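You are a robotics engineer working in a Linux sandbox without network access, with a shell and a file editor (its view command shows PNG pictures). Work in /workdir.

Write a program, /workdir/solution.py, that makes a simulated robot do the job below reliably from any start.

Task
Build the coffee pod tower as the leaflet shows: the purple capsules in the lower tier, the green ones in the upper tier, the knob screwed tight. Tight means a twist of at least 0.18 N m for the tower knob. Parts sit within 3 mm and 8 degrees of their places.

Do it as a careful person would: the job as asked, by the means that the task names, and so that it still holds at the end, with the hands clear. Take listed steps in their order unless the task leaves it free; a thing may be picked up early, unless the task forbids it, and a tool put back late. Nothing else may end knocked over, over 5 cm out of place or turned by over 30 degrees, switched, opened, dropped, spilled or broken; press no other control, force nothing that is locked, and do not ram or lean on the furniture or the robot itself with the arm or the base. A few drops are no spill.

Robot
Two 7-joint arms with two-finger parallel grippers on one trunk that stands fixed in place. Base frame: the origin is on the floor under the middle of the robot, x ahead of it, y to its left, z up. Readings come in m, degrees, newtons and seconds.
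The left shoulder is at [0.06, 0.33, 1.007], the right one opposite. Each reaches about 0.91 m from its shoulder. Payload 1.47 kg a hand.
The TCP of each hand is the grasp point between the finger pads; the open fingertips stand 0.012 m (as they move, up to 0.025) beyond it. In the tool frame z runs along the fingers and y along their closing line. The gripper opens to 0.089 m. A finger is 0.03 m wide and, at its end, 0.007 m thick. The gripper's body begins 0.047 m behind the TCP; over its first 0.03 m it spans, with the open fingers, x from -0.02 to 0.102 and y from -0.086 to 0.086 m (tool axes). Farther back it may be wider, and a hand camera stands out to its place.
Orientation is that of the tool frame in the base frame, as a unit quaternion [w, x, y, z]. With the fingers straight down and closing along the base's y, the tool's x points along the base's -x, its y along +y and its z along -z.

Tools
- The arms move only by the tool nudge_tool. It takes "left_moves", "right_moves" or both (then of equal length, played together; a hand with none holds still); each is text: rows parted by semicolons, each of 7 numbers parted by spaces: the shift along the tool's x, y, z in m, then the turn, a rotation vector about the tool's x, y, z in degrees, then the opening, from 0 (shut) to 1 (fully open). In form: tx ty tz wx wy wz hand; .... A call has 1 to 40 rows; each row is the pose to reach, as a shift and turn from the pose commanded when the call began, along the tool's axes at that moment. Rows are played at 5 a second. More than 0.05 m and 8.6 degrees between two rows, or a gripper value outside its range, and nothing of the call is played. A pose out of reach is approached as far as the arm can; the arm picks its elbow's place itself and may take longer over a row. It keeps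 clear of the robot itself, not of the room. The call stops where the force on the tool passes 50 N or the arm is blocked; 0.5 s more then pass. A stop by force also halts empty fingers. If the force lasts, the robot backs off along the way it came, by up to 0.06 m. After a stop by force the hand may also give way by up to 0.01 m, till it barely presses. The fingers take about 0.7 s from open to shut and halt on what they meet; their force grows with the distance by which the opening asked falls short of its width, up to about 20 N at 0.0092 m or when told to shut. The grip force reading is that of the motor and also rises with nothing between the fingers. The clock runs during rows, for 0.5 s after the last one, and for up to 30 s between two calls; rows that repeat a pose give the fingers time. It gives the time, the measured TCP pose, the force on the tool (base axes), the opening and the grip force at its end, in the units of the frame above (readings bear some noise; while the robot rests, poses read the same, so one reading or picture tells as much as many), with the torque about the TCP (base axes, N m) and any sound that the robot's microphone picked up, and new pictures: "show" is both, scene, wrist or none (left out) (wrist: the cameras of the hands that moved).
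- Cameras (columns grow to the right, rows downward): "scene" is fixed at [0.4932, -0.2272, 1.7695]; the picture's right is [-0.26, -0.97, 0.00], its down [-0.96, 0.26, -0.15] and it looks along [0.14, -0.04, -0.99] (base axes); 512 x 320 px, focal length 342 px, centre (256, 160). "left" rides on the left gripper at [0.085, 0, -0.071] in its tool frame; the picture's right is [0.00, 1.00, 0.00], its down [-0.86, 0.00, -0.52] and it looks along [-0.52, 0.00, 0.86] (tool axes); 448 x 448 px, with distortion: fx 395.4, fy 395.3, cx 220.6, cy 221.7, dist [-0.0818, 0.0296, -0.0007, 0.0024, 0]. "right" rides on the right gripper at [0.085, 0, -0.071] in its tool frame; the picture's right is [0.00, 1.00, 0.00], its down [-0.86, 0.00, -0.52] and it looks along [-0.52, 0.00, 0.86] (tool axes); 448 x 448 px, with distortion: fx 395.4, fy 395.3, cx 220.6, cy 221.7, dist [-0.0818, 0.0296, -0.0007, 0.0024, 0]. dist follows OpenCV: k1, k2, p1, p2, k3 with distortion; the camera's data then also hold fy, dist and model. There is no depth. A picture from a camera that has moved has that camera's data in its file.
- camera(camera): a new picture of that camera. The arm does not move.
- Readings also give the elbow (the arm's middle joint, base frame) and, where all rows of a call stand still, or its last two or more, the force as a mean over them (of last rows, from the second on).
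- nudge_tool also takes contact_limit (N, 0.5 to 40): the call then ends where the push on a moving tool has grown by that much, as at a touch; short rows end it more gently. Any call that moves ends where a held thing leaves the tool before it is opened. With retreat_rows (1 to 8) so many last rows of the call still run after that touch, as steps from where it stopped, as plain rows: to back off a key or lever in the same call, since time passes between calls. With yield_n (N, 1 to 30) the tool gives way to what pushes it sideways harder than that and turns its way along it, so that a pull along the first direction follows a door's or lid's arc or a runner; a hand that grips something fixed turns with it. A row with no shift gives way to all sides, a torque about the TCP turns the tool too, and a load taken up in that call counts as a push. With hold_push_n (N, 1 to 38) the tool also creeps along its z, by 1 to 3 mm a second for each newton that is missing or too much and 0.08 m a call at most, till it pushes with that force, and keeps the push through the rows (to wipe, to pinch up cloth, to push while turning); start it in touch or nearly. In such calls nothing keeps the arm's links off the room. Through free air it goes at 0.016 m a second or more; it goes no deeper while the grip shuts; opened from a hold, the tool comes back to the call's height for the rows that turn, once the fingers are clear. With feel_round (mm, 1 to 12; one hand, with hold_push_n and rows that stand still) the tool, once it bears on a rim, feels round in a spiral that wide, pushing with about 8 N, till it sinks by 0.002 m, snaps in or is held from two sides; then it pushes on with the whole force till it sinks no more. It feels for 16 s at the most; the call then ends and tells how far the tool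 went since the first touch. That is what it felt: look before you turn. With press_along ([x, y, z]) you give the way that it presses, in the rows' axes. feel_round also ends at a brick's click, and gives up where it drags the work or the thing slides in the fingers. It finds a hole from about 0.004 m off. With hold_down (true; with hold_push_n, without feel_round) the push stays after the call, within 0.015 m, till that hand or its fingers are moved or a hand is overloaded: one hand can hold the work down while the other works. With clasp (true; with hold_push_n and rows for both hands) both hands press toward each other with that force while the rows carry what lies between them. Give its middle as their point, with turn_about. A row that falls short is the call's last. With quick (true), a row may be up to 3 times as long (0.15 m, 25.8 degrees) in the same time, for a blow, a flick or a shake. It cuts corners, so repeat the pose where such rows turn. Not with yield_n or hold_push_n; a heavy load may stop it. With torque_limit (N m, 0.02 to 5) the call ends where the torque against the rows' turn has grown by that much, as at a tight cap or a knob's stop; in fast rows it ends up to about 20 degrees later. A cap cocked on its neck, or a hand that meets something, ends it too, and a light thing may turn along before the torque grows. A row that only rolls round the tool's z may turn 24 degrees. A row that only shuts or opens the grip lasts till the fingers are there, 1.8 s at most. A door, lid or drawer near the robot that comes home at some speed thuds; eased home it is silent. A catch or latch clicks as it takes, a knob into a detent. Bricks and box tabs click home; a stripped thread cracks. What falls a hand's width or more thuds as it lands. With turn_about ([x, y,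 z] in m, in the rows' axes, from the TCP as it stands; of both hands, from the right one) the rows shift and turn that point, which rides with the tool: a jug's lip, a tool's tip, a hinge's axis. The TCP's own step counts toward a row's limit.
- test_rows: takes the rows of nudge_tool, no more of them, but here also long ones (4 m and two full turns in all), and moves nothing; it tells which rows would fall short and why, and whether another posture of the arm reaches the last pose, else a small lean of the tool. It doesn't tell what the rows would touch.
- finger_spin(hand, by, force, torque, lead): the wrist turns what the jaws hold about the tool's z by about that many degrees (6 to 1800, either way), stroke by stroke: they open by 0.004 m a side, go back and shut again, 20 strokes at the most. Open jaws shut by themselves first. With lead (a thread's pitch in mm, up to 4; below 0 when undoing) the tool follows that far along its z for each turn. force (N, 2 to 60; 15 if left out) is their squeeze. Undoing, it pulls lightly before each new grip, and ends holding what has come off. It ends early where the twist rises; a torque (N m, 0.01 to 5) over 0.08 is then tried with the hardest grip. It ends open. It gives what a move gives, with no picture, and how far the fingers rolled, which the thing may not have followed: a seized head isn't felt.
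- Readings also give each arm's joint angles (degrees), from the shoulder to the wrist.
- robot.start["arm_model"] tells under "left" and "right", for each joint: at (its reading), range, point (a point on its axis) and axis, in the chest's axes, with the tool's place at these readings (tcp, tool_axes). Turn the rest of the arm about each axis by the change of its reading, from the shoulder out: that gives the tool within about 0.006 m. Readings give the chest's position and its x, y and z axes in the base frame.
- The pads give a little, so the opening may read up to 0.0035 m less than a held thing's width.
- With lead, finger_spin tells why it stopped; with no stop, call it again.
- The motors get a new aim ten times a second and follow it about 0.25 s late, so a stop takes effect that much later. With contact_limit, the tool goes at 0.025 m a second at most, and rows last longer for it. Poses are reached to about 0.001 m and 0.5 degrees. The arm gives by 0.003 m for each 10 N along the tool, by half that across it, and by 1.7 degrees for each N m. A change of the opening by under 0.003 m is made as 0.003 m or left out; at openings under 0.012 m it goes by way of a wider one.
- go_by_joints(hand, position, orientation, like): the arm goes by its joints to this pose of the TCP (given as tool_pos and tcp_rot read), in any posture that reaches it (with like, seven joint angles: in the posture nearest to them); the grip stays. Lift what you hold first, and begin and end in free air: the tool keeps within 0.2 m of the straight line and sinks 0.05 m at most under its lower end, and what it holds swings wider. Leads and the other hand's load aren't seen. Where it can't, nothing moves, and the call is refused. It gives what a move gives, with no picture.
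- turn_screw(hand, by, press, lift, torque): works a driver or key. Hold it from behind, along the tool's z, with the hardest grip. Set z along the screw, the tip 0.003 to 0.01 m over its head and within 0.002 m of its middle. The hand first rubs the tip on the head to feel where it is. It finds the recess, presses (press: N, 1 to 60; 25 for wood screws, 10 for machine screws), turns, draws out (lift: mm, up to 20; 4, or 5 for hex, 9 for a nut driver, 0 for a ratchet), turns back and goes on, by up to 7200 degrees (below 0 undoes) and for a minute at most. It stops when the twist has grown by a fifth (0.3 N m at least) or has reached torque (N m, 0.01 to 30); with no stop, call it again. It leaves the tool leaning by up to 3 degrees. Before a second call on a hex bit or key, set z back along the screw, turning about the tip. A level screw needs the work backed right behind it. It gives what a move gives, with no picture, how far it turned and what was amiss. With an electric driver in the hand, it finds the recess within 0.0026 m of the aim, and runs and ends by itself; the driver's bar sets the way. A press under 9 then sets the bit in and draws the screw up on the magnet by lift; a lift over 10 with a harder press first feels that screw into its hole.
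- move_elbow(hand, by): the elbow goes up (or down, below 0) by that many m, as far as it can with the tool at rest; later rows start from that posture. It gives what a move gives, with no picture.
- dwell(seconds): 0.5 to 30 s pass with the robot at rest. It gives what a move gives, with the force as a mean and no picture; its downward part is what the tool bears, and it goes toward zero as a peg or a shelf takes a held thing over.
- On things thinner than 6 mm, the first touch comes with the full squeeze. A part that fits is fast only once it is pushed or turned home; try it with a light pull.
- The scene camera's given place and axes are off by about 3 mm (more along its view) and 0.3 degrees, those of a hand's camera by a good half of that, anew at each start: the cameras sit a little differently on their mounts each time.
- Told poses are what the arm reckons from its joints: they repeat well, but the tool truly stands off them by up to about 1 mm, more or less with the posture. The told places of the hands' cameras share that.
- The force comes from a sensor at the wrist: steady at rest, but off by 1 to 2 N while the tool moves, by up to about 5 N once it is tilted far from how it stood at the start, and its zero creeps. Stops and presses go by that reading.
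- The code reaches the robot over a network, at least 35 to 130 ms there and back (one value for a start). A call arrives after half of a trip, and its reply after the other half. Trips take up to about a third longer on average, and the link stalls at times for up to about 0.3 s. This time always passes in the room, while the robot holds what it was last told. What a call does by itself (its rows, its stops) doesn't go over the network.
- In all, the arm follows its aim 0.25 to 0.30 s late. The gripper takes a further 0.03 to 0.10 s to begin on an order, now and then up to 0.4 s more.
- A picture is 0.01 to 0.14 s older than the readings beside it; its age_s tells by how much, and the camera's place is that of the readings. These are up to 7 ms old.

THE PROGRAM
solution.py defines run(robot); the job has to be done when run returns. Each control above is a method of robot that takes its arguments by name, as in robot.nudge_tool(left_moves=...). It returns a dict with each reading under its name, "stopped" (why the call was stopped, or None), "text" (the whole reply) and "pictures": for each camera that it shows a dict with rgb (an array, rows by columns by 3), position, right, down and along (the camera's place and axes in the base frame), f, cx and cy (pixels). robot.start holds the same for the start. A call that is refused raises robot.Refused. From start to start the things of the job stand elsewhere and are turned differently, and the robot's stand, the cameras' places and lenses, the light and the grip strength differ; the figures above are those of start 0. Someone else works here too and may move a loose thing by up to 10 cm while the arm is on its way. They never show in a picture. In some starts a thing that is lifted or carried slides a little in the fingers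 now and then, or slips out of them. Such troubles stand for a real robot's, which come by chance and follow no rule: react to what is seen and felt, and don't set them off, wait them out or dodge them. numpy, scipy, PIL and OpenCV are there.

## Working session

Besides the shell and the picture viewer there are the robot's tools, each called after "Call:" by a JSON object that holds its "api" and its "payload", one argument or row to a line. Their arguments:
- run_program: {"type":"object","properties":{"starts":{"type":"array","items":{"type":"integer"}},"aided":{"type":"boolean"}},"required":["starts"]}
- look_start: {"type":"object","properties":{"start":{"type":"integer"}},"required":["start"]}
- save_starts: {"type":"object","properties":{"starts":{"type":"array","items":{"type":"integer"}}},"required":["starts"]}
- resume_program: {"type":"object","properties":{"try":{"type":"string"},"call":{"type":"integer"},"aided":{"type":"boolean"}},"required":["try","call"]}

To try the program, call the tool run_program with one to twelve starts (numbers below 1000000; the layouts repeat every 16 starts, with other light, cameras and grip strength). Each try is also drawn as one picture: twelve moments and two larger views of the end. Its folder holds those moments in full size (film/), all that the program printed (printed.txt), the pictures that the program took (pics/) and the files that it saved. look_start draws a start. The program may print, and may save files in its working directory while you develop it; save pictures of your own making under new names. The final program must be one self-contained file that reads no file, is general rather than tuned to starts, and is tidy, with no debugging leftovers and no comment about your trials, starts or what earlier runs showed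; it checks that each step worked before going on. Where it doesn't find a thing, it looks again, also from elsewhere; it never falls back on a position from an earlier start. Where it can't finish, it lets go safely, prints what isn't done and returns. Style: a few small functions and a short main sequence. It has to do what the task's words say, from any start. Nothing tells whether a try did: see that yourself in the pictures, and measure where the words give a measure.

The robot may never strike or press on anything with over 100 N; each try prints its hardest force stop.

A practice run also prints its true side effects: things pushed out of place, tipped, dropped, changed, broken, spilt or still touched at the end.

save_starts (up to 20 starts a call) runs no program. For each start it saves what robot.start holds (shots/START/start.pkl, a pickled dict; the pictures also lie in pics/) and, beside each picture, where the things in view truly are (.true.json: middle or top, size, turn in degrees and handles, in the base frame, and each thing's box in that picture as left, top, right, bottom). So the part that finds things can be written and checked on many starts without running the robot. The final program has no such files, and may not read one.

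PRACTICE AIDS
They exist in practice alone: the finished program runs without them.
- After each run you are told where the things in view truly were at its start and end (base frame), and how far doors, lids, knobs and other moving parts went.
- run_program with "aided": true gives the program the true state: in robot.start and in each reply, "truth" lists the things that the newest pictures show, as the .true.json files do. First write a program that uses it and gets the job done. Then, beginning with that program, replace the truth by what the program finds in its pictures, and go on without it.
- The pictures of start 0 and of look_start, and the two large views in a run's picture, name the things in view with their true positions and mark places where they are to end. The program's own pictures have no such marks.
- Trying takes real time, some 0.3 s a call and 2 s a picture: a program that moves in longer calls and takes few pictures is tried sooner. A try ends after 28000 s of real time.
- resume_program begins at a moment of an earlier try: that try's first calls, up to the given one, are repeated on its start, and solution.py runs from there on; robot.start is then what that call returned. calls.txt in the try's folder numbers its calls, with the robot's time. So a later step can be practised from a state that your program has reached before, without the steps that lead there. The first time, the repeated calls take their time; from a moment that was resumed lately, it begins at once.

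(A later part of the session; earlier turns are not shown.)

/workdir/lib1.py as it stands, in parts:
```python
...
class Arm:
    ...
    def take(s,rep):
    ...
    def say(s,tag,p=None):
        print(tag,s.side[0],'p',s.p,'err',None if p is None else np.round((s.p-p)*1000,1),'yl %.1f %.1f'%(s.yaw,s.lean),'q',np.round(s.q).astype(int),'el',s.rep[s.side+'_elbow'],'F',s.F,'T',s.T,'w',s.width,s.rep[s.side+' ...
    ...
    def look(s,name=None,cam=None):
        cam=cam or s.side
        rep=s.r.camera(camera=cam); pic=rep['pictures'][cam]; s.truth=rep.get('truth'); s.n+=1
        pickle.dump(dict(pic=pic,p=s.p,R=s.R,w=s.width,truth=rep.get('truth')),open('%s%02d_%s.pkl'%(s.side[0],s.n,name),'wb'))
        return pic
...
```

```bash
cd /workdir; sed -e 's/ err.*yl/ yl/' -e 's/ q \[.*F \[/ F [/' -e 's/  */ /g' runs/008_start2/printed.txt | head -44 | cut -c1-200
```

```text
move r p [ 0.5531 -0.2101 0.9005] yl 60.3 0.1 F [-0.1 0.1 -0.2] T [ 0.01 -0.02 0. ] w 0.0444 0.1 t 485.5 
grip 0.0000 r p [ 0.5527 -0.2103 0.9003] yl 60.3 0.1 F [-1.9 1.1 -0.4] T [-0.03 0.01 0. ] w 0.0299 27.9 t 486.8 
move r p [ 0.5526 -0.2102 0.9003] yl 52.1 0.2 F [-1.5 0.4 -0.4] T [-0.03 -0.04 0.03] w 0.0299 28.1 t 488.9 
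 truth [('pod tower base', [0.553, -0.21, 0.799], 90.0, 0), ('tower knob', [0.553, -0.21, 0.868], -41.0, 0)]
move r p [ 0.5527 -0.2101 0.9003] yl 44.2 -0.3 F [-1.1 2.6 -0.3] T [-0.02 0.02 0. ] w 0.0299 28.1 t 491.1 
move r p [ 0.5528 -0.2101 0.9003] yl 36.4 0.0 F [-3. 1. 0.5] T [0. 0.01 0.01] w 0.0299 28.1 t 493.1 
move r p [ 0.5529 -0.21 0.9003] yl 28.2 0.1 F [-3. 1.6 0.3] T [0. 0.04 0.01] w 0.0299 27.9 t 495.0 
move r p [ 0.5527 -0.2098 0.9002] yl 20.2 0.1 F [-0.7 1.6 -0.3] T [-0.03 -0.03 0. ] w 0.0299 27.8 t 497.1 
move r p [ 0.5527 -0.2099 0.9002] yl 12.1 0.1 F [-0.4 2.6 -0.1] T [0.01 0.01 0.02] w 0.0299 28.2 t 499.1 
move r p [ 0.5528 -0.2099 0.9002] yl 4.4 0.1 F [-0.5 2.8 -0.1] T [-0.02 0. 0.02] w 0.0299 27.9 t 501.3 
move r p [ 0.553 -0.2099 0.9002] yl -3.8 -0.2 F [-0.5 2.9 -0.2] T [-0.01 -0.04 0.02] w 0.0299 28.2 t 503.4 
 truth [('pod tower base', [0.553, -0.21, 0.799], 90.0, 0), ('tower knob', [0.553, -0.21, 0.868], -97.0, 0)]
move r p [ 0.5531 -0.2099 0.9001] yl -11.9 -0.2 F [-0.3 2.6 -0.2] T [ 0. -0.01 0.02] w 0.0299 27.7 t 505.6 
move r p [ 0.5534 -0.2102 0.8998] yl -19.8 0.3 F [ 0.5 2.1 -0.3] T [-0.05 0.03 -0.01] w 0.0299 28.1 t 507.6 
move r p [ 0.5533 -0.2103 0.8998] yl -27.8 0.1 F [2.4 1.1 0. ] T [0.01 0. 0.01] w 0.0299 28.0 t 509.7 
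move r p [ 0.5535 -0.2103 0.8997] yl -35.9 0.0 F [1.6 0.3 0. ] T [-0.02 -0.05 0.02] w 0.0299 27.7 t 511.8 
move r p [ 0.5535 -0.2103 0.8996] yl -43.9 0.0 F [ 1.1 0.7 -0.1] T [-0.05 0.06 0. ] w 0.0299 28.1 t 513.9 
move r p [ 0.5535 -0.2106 0.8998] yl -51.8 -0.3 F [ 0.3 0.4 -0.1] T [-0.03 -0.01 0.01] w 0.0299 28.1 t 516.7 
move r p [ 0.5532 -0.2106 0.8999] yl -59.8 -0.1 F [ 0. 0.8 -3.1] T [-0.01 -0.04 0.01] w 0.0299 28.0 t 518.8 
 truth [('pod tower base', [0.554, -0.211, 0.799], 87.0, 0), ('tower knob', [0.554, -0.211, 0.868], -153.0, 0)]
move r p [ 0.5532 -0.2102 0.8999] yl -67.6 -0.1 F [-0.4 0.9 -3.1] T [ 0.06 -0.02 0.01] w 0.0299 28.1 t 521.0 
move r p [ 0.5528 -0.2104 0.8998] yl -75.9 0.2 F [-0.7 0.6 -3.2] T [0.01 0.04 0.01] w 0.0299 28.3 t 523.0 
move r p [ 0.5533 -0.2107 0.8997] yl -83.8 0.2 F [ 0.1 -0.6 -3.3] T [ 0.02 -0.05 0. ] w 0.0299 27.8 t 525.1 
move r p [ 0.5532 -0.2102 0.8998] yl -91.8 -0.2 F [-0.3 0. -3.2] T [ 0.03 -0.04 0.03] w 0.0299 27.6 t 527.1 
move r p [ 0.5533 -0.2102 0.8998] yl -99.7 -0.2 F [ 0.3 0.1 -3.6] T [ 0.04 -0.02 0.02] w 0.0299 27.0 t 529.2 
move r p [ 0.5535 -0.2107 0.9 ] yl -107.8 -0.0 F [ 1.6 -1.4 -0.8] T [-0.09 -0.06 0.02] w 0.0299 27.7 t 531.2 
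move r p [ 0.5527 -0.2108 0.8999] yl -115.5 0.4 F [-0.3 -0.1 -0.5] T [-0.01 0.01 0.06] w 0.0299 28.2 t 533.3 
 truth [('pod tower base', [0.553, -0.212, 0.799], 47.0, 0), ('tower knob', [0.553, -0.212, 0.867], 151.0, 0)]
grip 0.0400 r p [ 0.553 -0.2106 0.9003] yl -116.0 0.4 F [-0.1 0.2 -0.2] T [-0.01 -0.02 -0.01] w 0.0397 0.0 t 535.3 
move r p [ 0.5533 -0.2111 0.9002] yl 59.7 0.4 F [ 0.1 -0.1 -0.5] T [0.03 0.01 0. ] w 0.0397 0.0 t 541.2 
grip 0.0000 r p [ 0.5528 -0.2108 0.9003] yl 59.8 0.3 F [-1.7 0.5 0.1] T [0.03 0.03 0. ] w 0.0299 27.7 t 542.3 
push r p [ 0.5529 -0.2108 0.9003] yl 59.8 0.4 F [-5. -0.7 8.2] T [0.02 0.18 0.01] w 0.0299 27.7 t 543.9 
 truth [('pod tower base', [0.553, -0.212, 0.798], 47.0, 0), ('tower knob', [0.553, -0.212, 0.867], 151.0, 0)]
roll r p [ 0.553 -0.2108 0.9003] yl 55.9 0.4 F [-4.4 -0.6 6.7] T [0.03 0.11 0.07] w 0.0299 28.2 t 546.1 
roll r p [ 0.553 -0.2106 0.9004] yl 52.0 0.5 F [-5.1 -1.1 8.1] T [-0.04 0.09 0.09] w 0.0299 28.2 t 548.1 
roll r p [ 0.5534 -0.2101 0.9 ] yl 48.1 0.3 F [-2.7 0.5 7. ] T [0.04 0.12 0.04] w 0.0296 28.2 t 550.2 
roll r p [ 0.5539 -0.2101 0.8994] yl 44.0 0.4 F [-3. 0.8 7.2] T [-0.01 0.06 0.09] w 0.0296 28.1 t 552.3 
 truth [('pod tower base', [0.553, -0.211, 0.798], 47.0, 0), ('tower knob', [0.553, -0.211, 0.867], 143.0, 0)]
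grip 0.0400 r p [ 0.5532 -0.2114 0.8934] yl 43.9 0.0 F [ 0.2 -0.1 -0.3] T [ 0.01 0.02 -0.01] w 0.0391 0.1 t 553.4 
move r p [ 0.5528 -0.2112 0.8935] yl 59.7 0.4 F [ 0. 0. -0.1] T [0.01 0.01 0.01] w 0.0391 0.0 t 554.9 
grip 0.0000 r p [ 0.5527 -0.2111 0.8935] yl 59.6 0.4 F [-0.2 0. 0.1] T [ 0.03 0.03 -0.04] w 0.0296 27.7 t 555.9 
push r p [ 0.553 -0.2109 0.893 ] yl 59.7 0.6 F [-8.2 -2.3 15.3] T [0.03 0.23 0.06] w 0.0296 28.1 t 557.6 
 truth [('pod tower base', [0.553, -0.211, 0.799], 47.0, 0), ('tower knob', [0.553, -0.211, 0.867], 143.0, 0)]
roll r p [ 0.5534 -0.2102 0.8923] yl 56.0 0.4 F [-6.3 -0.6 14.5] T [-0.03 0.16 0.11] w 0.0296 27.9 t 559.9 
```

```bash
cd /workdir; cat > e8.py <<'E'
def rel(A):
    A.look('s'); k=[t for t in A.truth if 'knob' in t['name']][0]; b=[t for t in A.truth if 'base' in t['name']][0]
    print('    base',b['centre'],b['yaw'],'knob',k['centre'],'rel',(k['yaw']-b['yaw'])%360)
def run(robot):
    A=Arm(robot,'right')
    for tq in (0.05,0.05,0.1,0.15,0.2,0.25,0.3,0.3,0.4,0.5):
        r=A.take(robot.finger_spin(hand='right',by=240,lead=3,torque=tq)); print(tq); A.say('spin'); rel(A)
E
cat lib1.py e8.py > solution.py
```

```text
(no output)
```

Call:
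{"api": "resume_program", "payload": {
  "try": "007_start2",
  "call": 228,
  "aided": true
}}

```text
start 2: the program ran to its end; ended at 663 s after 20 calls; force stops 0; side effects: none; picture: runs/009_start2/film.png
truly, at the start (base frame, m): pod tower base middle [0.553, -0.211, 0.799], turned 92.0 degrees; pod tier middle [0.535, -0.052, 0.755], turned 76.0 degrees; purple coffee capsule middle [0.392, -0.01, 0.762], turned -68.0 degrees; purple coffee capsule middle [0.426, -0.312, 0.762], turned -33.0 degrees; purple coffee capsule middle [0.329, 0.084, 0.762], turned -149.0 degrees; purple coffee capsule middle [0.369, -0.42, 0.762], turned -105.0 degrees; pod tier middle [0.617, -0.4, 0.755], turned -156.0 degrees; green coffee capsule middle [0.439, -0.222, 0.762], turned 47.0 degrees; green coffee capsule middle [0.391, -0.093, 0.762], turned -110.0 degrees; green coffee capsule middle [0.663, -0.206, 0.762], turned -46.0 degrees; green coffee capsule middle [0.331, -0.201, 0.762], turned -59.0 degrees; spacer sleeve middle [0.647, -0.12, 0.756], turned -96.0 degrees; tower knob middle [0.47, -0.445, 0.755], turned 6.0 degrees; label middle [0.51, 0.115, 0.815], turned -90.0 degrees; label feeder middle [0.546, 0.115, 0.777], turned -90.0 degrees; mailer right inner wall middle [0.453, 0.232, 0.741], turned to 0.0 degrees (shut 90.0, open 0.0)
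truly, at the end (base frame, m): pod tower base middle [0.553, -0.212, 0.798], turned -27.0 degrees; pod tier middle [0.553, -0.213, 0.769], turned -27.0 degrees; purple coffee capsule middle [0.603, -0.196, 0.779], turned 136.0 degrees; purple coffee capsule middle [0.536, -0.162, 0.779], turned -97.0 degrees; purple coffee capsule middle [0.502, -0.229, 0.779], turned 63.0 degrees; purple coffee capsule middle [0.569, -0.263, 0.779], turned 114.0 degrees; pod tier middle [0.553, -0.213, 0.831], turned 63.0 degrees; green coffee capsule middle [0.602, -0.196, 0.841], turned -112.0 degrees; green coffee capsule middle [0.536, -0.164, 0.841], turned 178.0 degrees; green coffee capsule middle [0.503, -0.23, 0.841], turned 154.0 degrees; green coffee capsule middle [0.57, -0.263, 0.841], turned -126.0 degrees; spacer sleeve middle [0.553, -0.213, 0.8], turned 153.0 degrees; tower knob middle [0.553, -0.212, 0.867], turned 55.0 degrees; pod tower leaflet middle [0.842, -0.286, 0.873], turned -93.0 degrees; mailer right outer wall middle [0.453, 0.307, 0.741], turned to 0.0 degrees (shut 90.0, open 0.0); mailer right wall top middle [0.453, 0.269, 0.741], turned to 0.0 degrees (shut 90.0, open 0.0)
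truly, parts that move: mailer right inner wall turns from 90 (shut) to 0 (open) degrees: 0 at the start, 0 to 0 on the way, 0 at the end; mailer right outer wall turns from 90 (shut) to 0 (open) degrees: 0 at the start, 0 to 0 on the way, 0 at the end; mailer right wall top turns from 90 (shut) to 0 (open) degrees: 0 at the start, 0 to 0 on the way, 0 at the end
one yl -77.7 -1.7 q [ 14  11  -1 115   2  53  89] el [0.1641, -0.3059, 1.2849] F [ 0.   0.1 -0.2] T [ 0.    0.   -0.01] w 0.0444 0.0 t 535.3 the twist at the wrist rose to the torque asked for ['fingers rolled: 1.0', 'strokes: 2', 'stopped: the twist at the wrist rose to the torque asked for']
    base [0.553, -0.209, 0.798] 89.0 knob [0.553, -0.209, 0.867] rel 95.0
0.2
spin r p [ 0.5527 -0.2106  0.9003] err None yl -81.0 -1.7 q [ 14  11  -1 115   2  53  93] el [0.1632, -0.3051, 1.285] F [ 0.   0.2 -0.4] T [-0.03  0.01  0.  ] w 0.0444 0.1 t 546.9 the twist at the wrist rose to the torque asked for ['fingers rolled: 1.0', 'strokes: 2', 'stopped: the twist at the wrist rose to the torque asked for']
    base [0.553, -0.209, 0.798] 87.0 knob [0.553, -0.209, 0.867] rel 91.0
0.25
spin r p [ 0.5524 -0.2106  0.9003] err None yl -83.2 -1.8 q [ 14  11  -1 115   2  54  95] el [0.1632, -0.3051, 1.285] F [ 0.   0.1 -0.2] T [0.   0.01 0.  ] w 0.0444 0.0 t 558.6 the twist at the wrist rose to the torque asked for ['fingers rolled: 1.0', 'strokes: 2', 'stopped: the twist at the wrist rose to the torque asked for']
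    base [0.553, -0.209, 0.798] 85.0 knob [0.553, -0.209, 0.867] rel 91.0
0.3
spin r p [ 0.5501 -0.2132  0.8993] err None yl -143.4 -1.2 q [ 19  10  -6 116   3  53 154] el [0.1602, -0.302, 1.2861] F [ 0.2  0.1 -0.5] T [0.   0.04 0.01] w 0.0444 0.1 t 578.3  ['fingers rolled: 240.0', 'strokes: 2']
    base [0.551, -0.212, 0.798] -98.0 knob [0.551, -0.212, 0.867] rel 85.0
0.3
spin r p [ 0.55   -0.213   0.8992] err None yl 18.8 0.3 q [  6  10   7 116   0  54  -6] el [0.1631, -0.312, 1.286] F [ 0.1  0.2 -0.4] T [-0.01  0.01  0.01] w 0.0444 0.1 t 615.9 the twist at the wrist rose to the torque asked for ['fingers rolled: 180.0', 'strokes: 4', 'stopped: the twist at the wrist rose to the torque asked for']
    base [0.549, -0.213, 0.798] 85.0 knob [0.549, -0.213, 0.867] rel 83.0
0.4
spin r p [ 0.5489 -0.214   0.8995] err None yl -41.1 -0.9 q [ 11  10   2 116   1  54  53] el [0.1609, -0.3082, 1.2859] F [-0.1  0.  -0.5] T [0.02 0.   0.01] w 0.0444 0.0 t 635.4  ['fingers rolled: 240.0', 'strokes: 3']
    base [0.551, -0.215, 0.798] -131.0 knob [0.551, -0.215, 0.867] rel 83.0
0.5
spin r p [ 0.5519 -0.2142  0.8989] err None yl -101.3 -1.3 q [ 16  10  -3 116   2  53 113] el [0.162, -0.3039, 1.2851] F [-0.4  0.  -0.3] T [ 0.02 -0.05  0.01] w 0.0444 0.0 t 663.2  ['fingers rolled: 240.0', 'strokes: 5']
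    base [0.553, -0.212, 0.798] -27.0 knob [0.553, -0.212, 0.867] rel 82.0
```

```bash
cd /workdir; sed -e 's/ err.*yl/ yl/' -e 's/ q \[.*F \[/ F [/' -e 's/  */ /g' runs/009_start2/printed.txt | head -44 | cut -c1-300
```

```text
0.05
spin r p [ 0.5534 -0.2105 0.8999] yl -64.2 -1.7 F [ 0. 0.2 -0.2] T [-0.02 -0.01 0. ] w 0.0444 0.1 t 500.4 the twist at the wrist rose to the torque asked for ['fingers rolled: 101.0', 'strokes: 3', 'stopped: the twist at the wrist rose to the torque asked for']
 base [0.553, -0.209, 0.798] 90.0 knob [0.553, -0.209, 0.867] rel 113.0
0.05
spin r p [ 0.5534 -0.2106 0.9 ] yl -64.5 -1.7 F [ 0. 0.2 -0.3] T [-0.03 -0.01 0. ] w 0.0444 0.1 t 512.0 the twist at the wrist rose to the torque asked for ['fingers rolled: 1.0', 'strokes: 2', 'stopped: the twist at the wrist rose to the torque asked for']
 base [0.553, -0.209, 0.798] 90.0 knob [0.553, -0.209, 0.867] rel 112.0
0.1
spin r p [ 0.5532 -0.2104 0.9001] yl -69.4 -1.7 F [ 0. -0.1 -0.1] T [0.03 0. 0. ] w 0.0444 0.1 t 523.3 the twist at the wrist rose to the torque asked for ['fingers rolled: 1.0', 'strokes: 2', 'stopped: the twist at the wrist rose to the torque asked for']
 base [0.553, -0.209, 0.798] 90.0 knob [0.553, -0.209, 0.867] rel 106.0
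0.15
spin r p [ 0.5531 -0.2112 0.9 ] yl -77.7 -1.7 F [ 0. 0.1 -0.2] T [ 0. 0. -0.01] w 0.0444 0.0 t 535.3 the twist at the wrist rose to the torque asked for ['fingers rolled: 1.0', 'strokes: 2', 'stopped: the twist at the wrist rose to the torque asked for']
 base [0.553, -0.209, 0.798] 89.0 knob [0.553, -0.209, 0.867] rel 95.0
0.2
spin r p [ 0.5527 -0.2106 0.9003] yl -81.0 -1.7 F [ 0. 0.2 -0.4] T [-0.03 0.01 0. ] w 0.0444 0.1 t 546.9 the twist at the wrist rose to the torque asked for ['fingers rolled: 1.0', 'strokes: 2', 'stopped: the twist at the wrist rose to the torque asked for']
 base [0.553, -0.209, 0.798] 87.0 knob [0.553, -0.209, 0.867] rel 91.0
0.25
spin r p [ 0.5524 -0.2106 0.9003] yl -83.2 -1.8 F [ 0. 0.1 -0.2] T [0. 0.01 0. ] w 0.0444 0.0 t 558.6 the twist at the wrist rose to the torque asked for ['fingers rolled: 1.0', 'strokes: 2', 'stopped: the twist at the wrist rose to the torque asked for']
 base [0.553, -0.209, 0.798] 85.0 knob [0.553, -0.209, 0.867] rel 91.0
0.3
spin r p [ 0.5501 -0.2132 0.8993] yl -143.4 -1.2 F [ 0.2 0.1 -0.5] T [0. 0.04 0.01] w 0.0444 0.1 t 578.3 ['fingers rolled: 240.0', 'strokes: 2']
 base [0.551, -0.212, 0.798] -98.0 knob [0.551, -0.212, 0.867] rel 85.0
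0.3
spin r p [ 0.55 -0.213 0.8992] yl 18.8 0.3 F [ 0.1 0.2 -0.4] T [-0.01 0.01 0.01] w 0.0444 0.1 t 615.9 the twist at the wrist rose to the torque asked for ['fingers rolled: 180.0', 'strokes: 4', 'stopped: the twist at the wrist rose to the torque asked for']
 base [0.549, -0.213, 0.798] 85.0 knob [0.549, -0.213, 0.867] rel 83.0
0.4
spin r p [ 0.5489 -0.214 0.8995] yl -41.1 -0.9 F [-0.1 0. -0.5] T [0.02 0. 0.01] w 0.0444 0.0 t 635.4 ['fingers rolled: 240.0', 'strokes: 3']
 base [0.551, -0.215, 0.798] -131.0 knob [0.551, -0.215, 0.867] rel 83.0
0.5
spin r p [ 0.5519 -0.2142 0.8989] yl -101.3 -1.3 F [-0.4 0. -0.3] T [ 0.02 -0.05 0.01] w 0.0444 0.0 t 663.2 ['fingers rolled: 240.0', 'strokes: 5']
 base [0.553, -0.212, 0.798] -27.0 knob [0.553, -0.212, 0.867] rel 82.0
```

```bash
cd /workdir && ls -la . runs v | head -120 && cat lib1.py && cat viz.py && cat truth.py
```

```text
.:
total 92
drwxr-xr-x  7 agent agent 4096 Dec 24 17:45 .
drwxr-xr-x 22 root  root  4096 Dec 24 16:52 ..
-rw-r--r--  1 agent agent 1369 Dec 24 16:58 e1.py
-rw-r--r--  1 agent agent 1250 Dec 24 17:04 e2.py
-rw-r--r--  1 agent agent 2405 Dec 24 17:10 e3.py
-rw-r--r--  1 agent agent 1629 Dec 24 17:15 e4.py
-rw-r--r--  1 agent agent 1166 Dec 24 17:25 e5.py
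-rw-r--r--  1 agent agent  247 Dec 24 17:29 e6.py
-rw-r--r--  1 agent agent  605 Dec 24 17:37 e7.py
-rw-r--r--  1 agent agent  430 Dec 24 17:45 e8.py
-rw-r--r--  1 agent agent 2115 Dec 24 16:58 lib0.py
-rw-r--r--  1 agent agent 3762 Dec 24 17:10 lib1.py
-rw-r--r--  1 agent agent  480 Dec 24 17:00 mont.py
drwxr-xr-x  2 agent agent 4096 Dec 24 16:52 pics
drwxr-xr-x 10 agent agent 4096 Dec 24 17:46 runs
-rwxr-xr-x  1 agent agent  164 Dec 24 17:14 short.sh
drwxr-xr-x 18 agent agent 4096 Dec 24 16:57 shots
-rw-r--r--  1 agent agent 4192 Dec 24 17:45 solution.py
drwxr-xr-x  3 agent agent 4096 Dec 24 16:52 start0
-rw-r--r--  1 agent agent  323 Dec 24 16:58 truth.py
drwxr-xr-x  2 agent agent 4096 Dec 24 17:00 v
-rw-r--r--  1 agent agent 2219 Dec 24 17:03 viz.py

runs:
total 40
drwxr-xr-x 10 agent agent 4096 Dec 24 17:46 .
drwxr-xr-x  7 agent agent 4096 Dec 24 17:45 ..
drwxr-xr-x  4 agent agent 4096 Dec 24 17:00 002_start0
drwxr-xr-x  4 agent agent 4096 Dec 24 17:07 003_start2
drwxr-xr-x  4 agent agent 4096 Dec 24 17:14 004_start2
drwxr-xr-x  4 agent agent 4096 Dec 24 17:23 005_start2
drwxr-xr-x  4 agent agent 4096 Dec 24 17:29 006_start2
drwxr-xr-x  4 agent agent 4096 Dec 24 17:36 007_start2
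drwxr-xr-x  4 agent agent 4096 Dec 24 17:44 008_start2
drwxr-xr-x  4 agent agent 4096 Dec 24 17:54 009_start2

v:
total 13164
drwxr-xr-x 2 agent agent    4096 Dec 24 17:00 .
drwxr-xr-x 7 agent agent    4096 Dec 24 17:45 ..
-rw-r--r-- 1 agent agent  928876 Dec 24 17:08 a.png
-rw-r--r-- 1 agent agent 1615876 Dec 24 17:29 b.png
-rw-r--r-- 1 agent agent 2687368 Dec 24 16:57 scenes0.png
-rw-r--r-- 1 agent agent 2327114 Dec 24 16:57 scenes1.png
-rw-r--r-- 1 agent agent 2881355 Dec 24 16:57 scenes2.png
-rw-r--r-- 1 agent agent 3017312 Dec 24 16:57 scenes3.png
import numpy as np, cv2, pickle
from scipy.spatial.transform import Rotation as Rot
def Rz(d): return Rot.from_euler('z',d,degrees=True).as_matrix()
def Ry(d): return Rot.from_euler('y',d,degrees=True).as_matrix()
def Rx(d): return Rot.from_euler('x',d,degrees=True).as_matrix()
def ori(yaw=0,lean=0): return Rz(yaw)@np.diag([1.,-1,-1])@Ry(lean)
def wrap(a,n=360): return (a+n/2)%n-n/2
class Arm:
    def __init__(s,robot,side):
        s.r=robot; s.side=side; s.sh=np.array([0.06,0.33 if side=='left' else -0.33,1.007]); s.take(robot.start); s.open=min(1,s.width/0.089); s.n=0
    def take(s,rep):
        s.rep=rep
        s.p=np.array(rep[s.side+'_tool_pos']); q=rep[s.side+'_tcp_rot']
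        s.R=Rot.from_quat([q[1],q[2],q[3],q[0]]).as_matrix()
        s.width=rep[s.side+'_width']; s.F=np.array(rep[s.side+'_wrist_force']); s.T=np.array(rep[s.side+'_ft_torque']); s.q=rep[s.side+'_joint angles']
        y=s.R[:,1]; yaw=np.degrees(np.arctan2(y[0],-y[1])); d=s.p-s.sh
        g=np.degrees(np.arctan2(d[1],d[0]))+s.q[6]*(1 if s.side=='left' else -1)
        s.yaw=g+wrap(yaw-g); s.lean=np.degrees(np.arctan2(s.R[2,0],-s.R[2,2]))
        return rep
    def row(s,p,R): return [*(s.R.T@(p-s.p)),*np.degrees(Rot.from_matrix(s.R.T@R).as_rotvec()),s.open]
    def play(s,rows,**kw):
        txt='; '.join(' '.join('%.5f'%v for v in r) for r in rows)
        return s.take(s.r.nudge_tool(**{s.side+'_moves':txt},**kw))
    def say(s,tag,p=None):
        print(tag,s.side[0],'p',s.p,'err',None if p is None else np.round((s.p-p)*1000,1),'yl %.1f %.1f'%(s.yaw,s.lean),'q',np.round(s.q).astype(int),'el',s.rep[s.side+'_elbow'],'F',s.F,'T',s.T,'w',s.width,s.rep[s.side+'_gripper_force'],'t',s.rep['t'],s.rep['stopped'] or '',[l for l in s.rep['text'].split('\n') if not l.startswith(('left_','right_','t:','chest','right joints','left joints'))] or '')
    def move(s,p=None,yaw=None,lean=None,step=0.04,turn=8,hold=1,**kw):
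        b=np.array([*(s.p if p is None else p),s.yaw if yaw is None else yaw,s.lean if lean is None else lean])
        while True:
            a=np.array([*s.p,s.yaw,s.lean]); d=b-a
            n=max(1,int(np.ceil(max(np.linalg.norm(d[:3])/step,np.linalg.norm(d[3:])/turn))))
            m=min(n,38,max(1,int(n*150/max(1e-6,np.linalg.norm(d[3:])))))
            ks=list(range(1,m+1))+[n]*hold*(m==n)
            rep=s.play([s.row((a+d*k/n)[:3],ori(*(a+d*k/n)[3:])) for k in ks],**kw)
            if m==n or rep['stopped'] or np.linalg.norm(s.p-(a+d*m/n)[:3])>0.01 or abs(s.yaw-(a+d*m/n)[3])>5: break
        s.say('move',b[:3]); return rep
    def grip(s,w):
        s.open=min(1,w/0.089); rep=s.play([[0]*6+[s.open]]); s.say('grip %.4f'%w); return rep
    def look(s,name=None,cam=None):
        cam=cam or s.side
        rep=s.r.camera(camera=cam); pic=rep['pictures'][cam]; s.truth=rep.get('truth'); s.n+=1
        pickle.dump(dict(pic=pic,p=s.p,R=s.R,w=s.width,truth=rep.get('truth')),open('%s%02d_%s.pkl'%(s.side[0],s.n,name),'wb'))
        return pic
def aim(target,dist,yaw,lean):
    R=ori(yaw,lean); return np.array(target)-R@np.array([-0.517,0,0.856])*dist-R@np.array([0.085,0,-0.071])
def tip(w): return np.interp(w,[0.03,0.05,0.062,0.089],[0.025,0.023,0.0207,0.013])
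def tcp(anchor,yaw,lean,w): return np.array(anchor)-ori(yaw,lean)[:,2]*tip(w)
UP=np.array([0,0,1.])
def show(A,name,*keys):
    A.look(name); print('   truth',[(t['name'],t['centre'],t.get('yaw'),t.get('tilt')) for t in A.truth if any(k in t['name'] for k in keys)])
def pick(A,xy,z,yaw,lean,w,hold,top=0.93):
    p=tcp([*xy,z],yaw,lean,w); A.open=(w+0.014)/0.089
    A.move([*p[:2],max(top,A.p[2])],yaw,lean); A.move(p+UP*0.05); A.move(p,yaw,lean,step=0.015); A.move(p,yaw,lean); A.grip(hold); A.move(p+UP*0.02,yaw,lean,step=0.01); A.move([*p[:2],top],yaw,lean)
import numpy as np, cv2, pickle, json
from PIL import Image
def load(path):
    d=json.load(open(path+'.json')); d={k:(np.array(v) if isinstance(v,list) else v) for k,v in d.items()}
    d['rgb']=np.array(Image.open(path+'.png').convert('RGB')); return d
def project(pic,P):
    P=np.asarray(P,float)-pic['position']; z=P@pic['along']; x=P@pic['right']/z; y=P@pic['down']/z
    k1,k2,p1,p2,k3=pic.get('dist',np.zeros(5)); r=x*x+y*y; g=1+r*(k1+r*(k2+r*k3))
    return np.stack([pic['cx']+pic['f']*(x*g+2*p1*x*y+p2*(r+2*x*x)),pic['cy']+pic.get('fy',pic['f'])*(y*g+2*p2*x*y+p1*(r+2*y*y))],-1)
def rays(pic,uv):
    K=np.array([[pic['f'],0,pic['cx']],[0,pic.get('fy',pic['f']),pic['cy']],[0,0,1]])
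    n=cv2.undistortPoints(np.asarray(uv,float).reshape(-1,1,2),K,np.asarray(pic.get('dist',np.zeros(5)),float)).reshape(-1,2)
    return n[:,:1]*pic['right']+n[:,1:]*pic['down']+pic['along']
def back(pic,uv,z):
    d=rays(pic,uv); return pic['position']+d*((z-pic['position'][2])/d[:,2:])
def circ(c,r,z,n=48):
    a=np.linspace(0,2*np.pi,n+1); return np.stack([c[0]+r*np.cos(a),c[1]+r*np.sin(a),a*0+z],1)
def sq(c,h,z,yaw):
    a=np.radians(yaw+45+90*np.arange(5)); return np.stack([c[0]+h*2**.5*np.cos(a),c[1]+h*2**.5*np.sin(a),a*0+z],1)
def draw(pic,curves,box=None,S=4,gamma=1,out=900):
    im=pic['rgb']; im=(255*(im/255.)**gamma).astype(np.uint8)
    if box is None:
        a=np.concatenate([project(pic,c) for c in curves]); m=(a.min(0)+a.max(0))/2; h=(a.max(0)-a.min(0)).max()/2+10; box=(m[0]-h,m[1]-h,2*h)
    S=out/box[2]; M=np.array([[S,0,-box[0]*S],[0,S,-box[1]*S]])
    im=cv2.warpAffine(im,M,(out,out),flags=cv2.INTER_CUBIC)
    for c in curves:
        uv=(project(pic,c)-box[:2])*S
        cv2.polylines(im,[np.round(uv*16).astype(np.int32)],False,(255,0,0),1,cv2.LINE_AA,4)
    return im
def save(ims,name,cols=2):
    while len(ims)%cols: ims=ims+[ims[0]*0]
    Image.fromarray(np.vstack([np.hstack(ims[i:i+cols]) for i in range(0,len(ims),cols)])).save(name)
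def ortho(pic,x0,x1,y0,y1,z,res):
    X,Y=np.meshgrid(np.arange(x1,x0,-res),np.arange(y1,y0,-res),indexing='ij')
    uv=project(pic,np.stack([X,Y,X*0+z],-1)).astype(np.float32)
    return cv2.remap(pic['rgb'],uv[...,0],uv[...,1],cv2.INTER_CUBIC)
import json,glob,pickle
import numpy as np
def things(s):
    out=[]
    for c in ('scene','right','left'):
        for t in json.load(open(f'/workdir/shots/{s}/pics/000_{c}.true.json'))['things']:
            if not any(o['name']==t['name'] and o.get('centre')==t.get('centre') for o in out): out.append(t)
    return out
```

```bash
cd /workdir && cat e8.py && cat e4.py | head -80 && cat short.sh && cat mont.py
```

```text
def rel(A):
    A.look('s'); k=[t for t in A.truth if 'knob' in t['name']][0]; b=[t for t in A.truth if 'base' in t['name']][0]
    print('    base',b['centre'],b['yaw'],'knob',k['centre'],'rel',(k['yaw']-b['yaw'])%360)
def run(robot):
    A=Arm(robot,'right')
    for tq in (0.05,0.05,0.1,0.15,0.2,0.25,0.3,0.3,0.4,0.5):
        r=A.take(robot.finger_spin(hand='right',by=240,lead=3,torque=tq)); print(tq); A.say('spin'); rel(A)
def run(robot):
    L=Arm(robot,'left'); A=Arm(robot,'right')
    B=np.array([0.553,-0.211]); by=92
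    pick(A,[0.617,-0.400],0.759,-21,10,0.022,0,0.95); show(A,'held_tier','tier')
    yaw=by-90-45
    p=tcp([*B,0.857+0.019],yaw,10,0.022)
    A.move(p+UP*0.05,yaw,10); A.move(p+UP*0.005,yaw,10); A.move(p+UP*0.005,yaw,10); show(A,'over','tier','base')
    q=tcp([*B,0.816+0.019],yaw,10,0.022)
    r=A.move(q-UP*0.004,yaw,10,step=0.004,contact_limit=3); print('left',A.p-q)
    if A.p[2]-q[2]>0.01:
        r=A.play([[0]*6+[A.open]]*5,hold_push_n=4,feel_round=2,press_along=list(A.R.T@-UP)); A.say('feel'); print('left',A.p-q)
    A.grip(0.032); A.move(A.p+UP*0.12); show(A,'after','tier','base')
    cups=[B+Rz(by+45+90*k)[:2,0]*0.0545 for k in range(4)]
    for c,xy,hold in zip(cups,[(0.439,-0.222),(0.391,-0.093),(0.663,-0.206),(0.331,-0.201)],(0.044,0.044,0.044,0.044)):
        pick(A,xy,0.770,0,0,0.05,hold,0.94)
        yaw=wrap(np.degrees(np.arctan2(*(c-B)[::-1])),180); q=tcp([*c,0.787+0.062],yaw,0,0.05)
        A.move([*q[:2],0.94],yaw,0); A.move(q+UP*0.022,yaw,0); A.move(q+UP*0.02,yaw,0)
        A.move(q-UP*0.006,yaw,0,step=0.003,contact_limit=2); print('left',A.p-q); A.grip(0.06); A.move([*q[:2],0.96],yaw,0)
    show(A,'after','green','base')
    A.move([0.45,-0.33,0.96],96,0)
    pick(A,[0.47,-0.445],0.749,96,-18,0.043,0,0.86); show(A,'knob_ends','knob')
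    q=tcp([0.42,-0.3,0.749],150,-18,0.043); q=tcp([0.42,-0.3,0.749],0,-18,0.043)
    A.move(q+UP*0.05,0,-18); A.move(q+UP*0.005,0,-18); A.move(q-UP*0.004,0,-18,step=0.003,contact_limit=2); A.grip(0.057); A.move(q+UP*0.08,0,0); show(A,'knob_laid','knob')
#!/bin/bash
sed -e 's/: the force on the tool changed.*//' -e 's/ coffee capsule//g' -e 's/ el \[[^]]*\]//' -e 's/ T \[[^]]*\]//' -e 's/  */ /g' "$@" | cut -c1-250
import sys
from PIL import Image
out,cols,sc=sys.argv[1],int(sys.argv[2]),float(sys.argv[3]); fs=sys.argv[4:]
ims=[Image.open(f).convert('RGB') for f in fs]
w=int(max(i.width for i in ims)*sc); h=int(max(i.height for i in ims)*sc)
W=Image.new('RGB',(w*cols,h*((len(ims)+cols-1)//cols)))
import os
for k,i in enumerate(ims):
    if os.environ.get('FLIP'): i=i.rotate(180)
    W.paste(i.resize((int(i.width*sc),int(i.height*sc)),Image.LANCZOS),((k%cols)*w,(k//cols)*h))
W.save(out)
```

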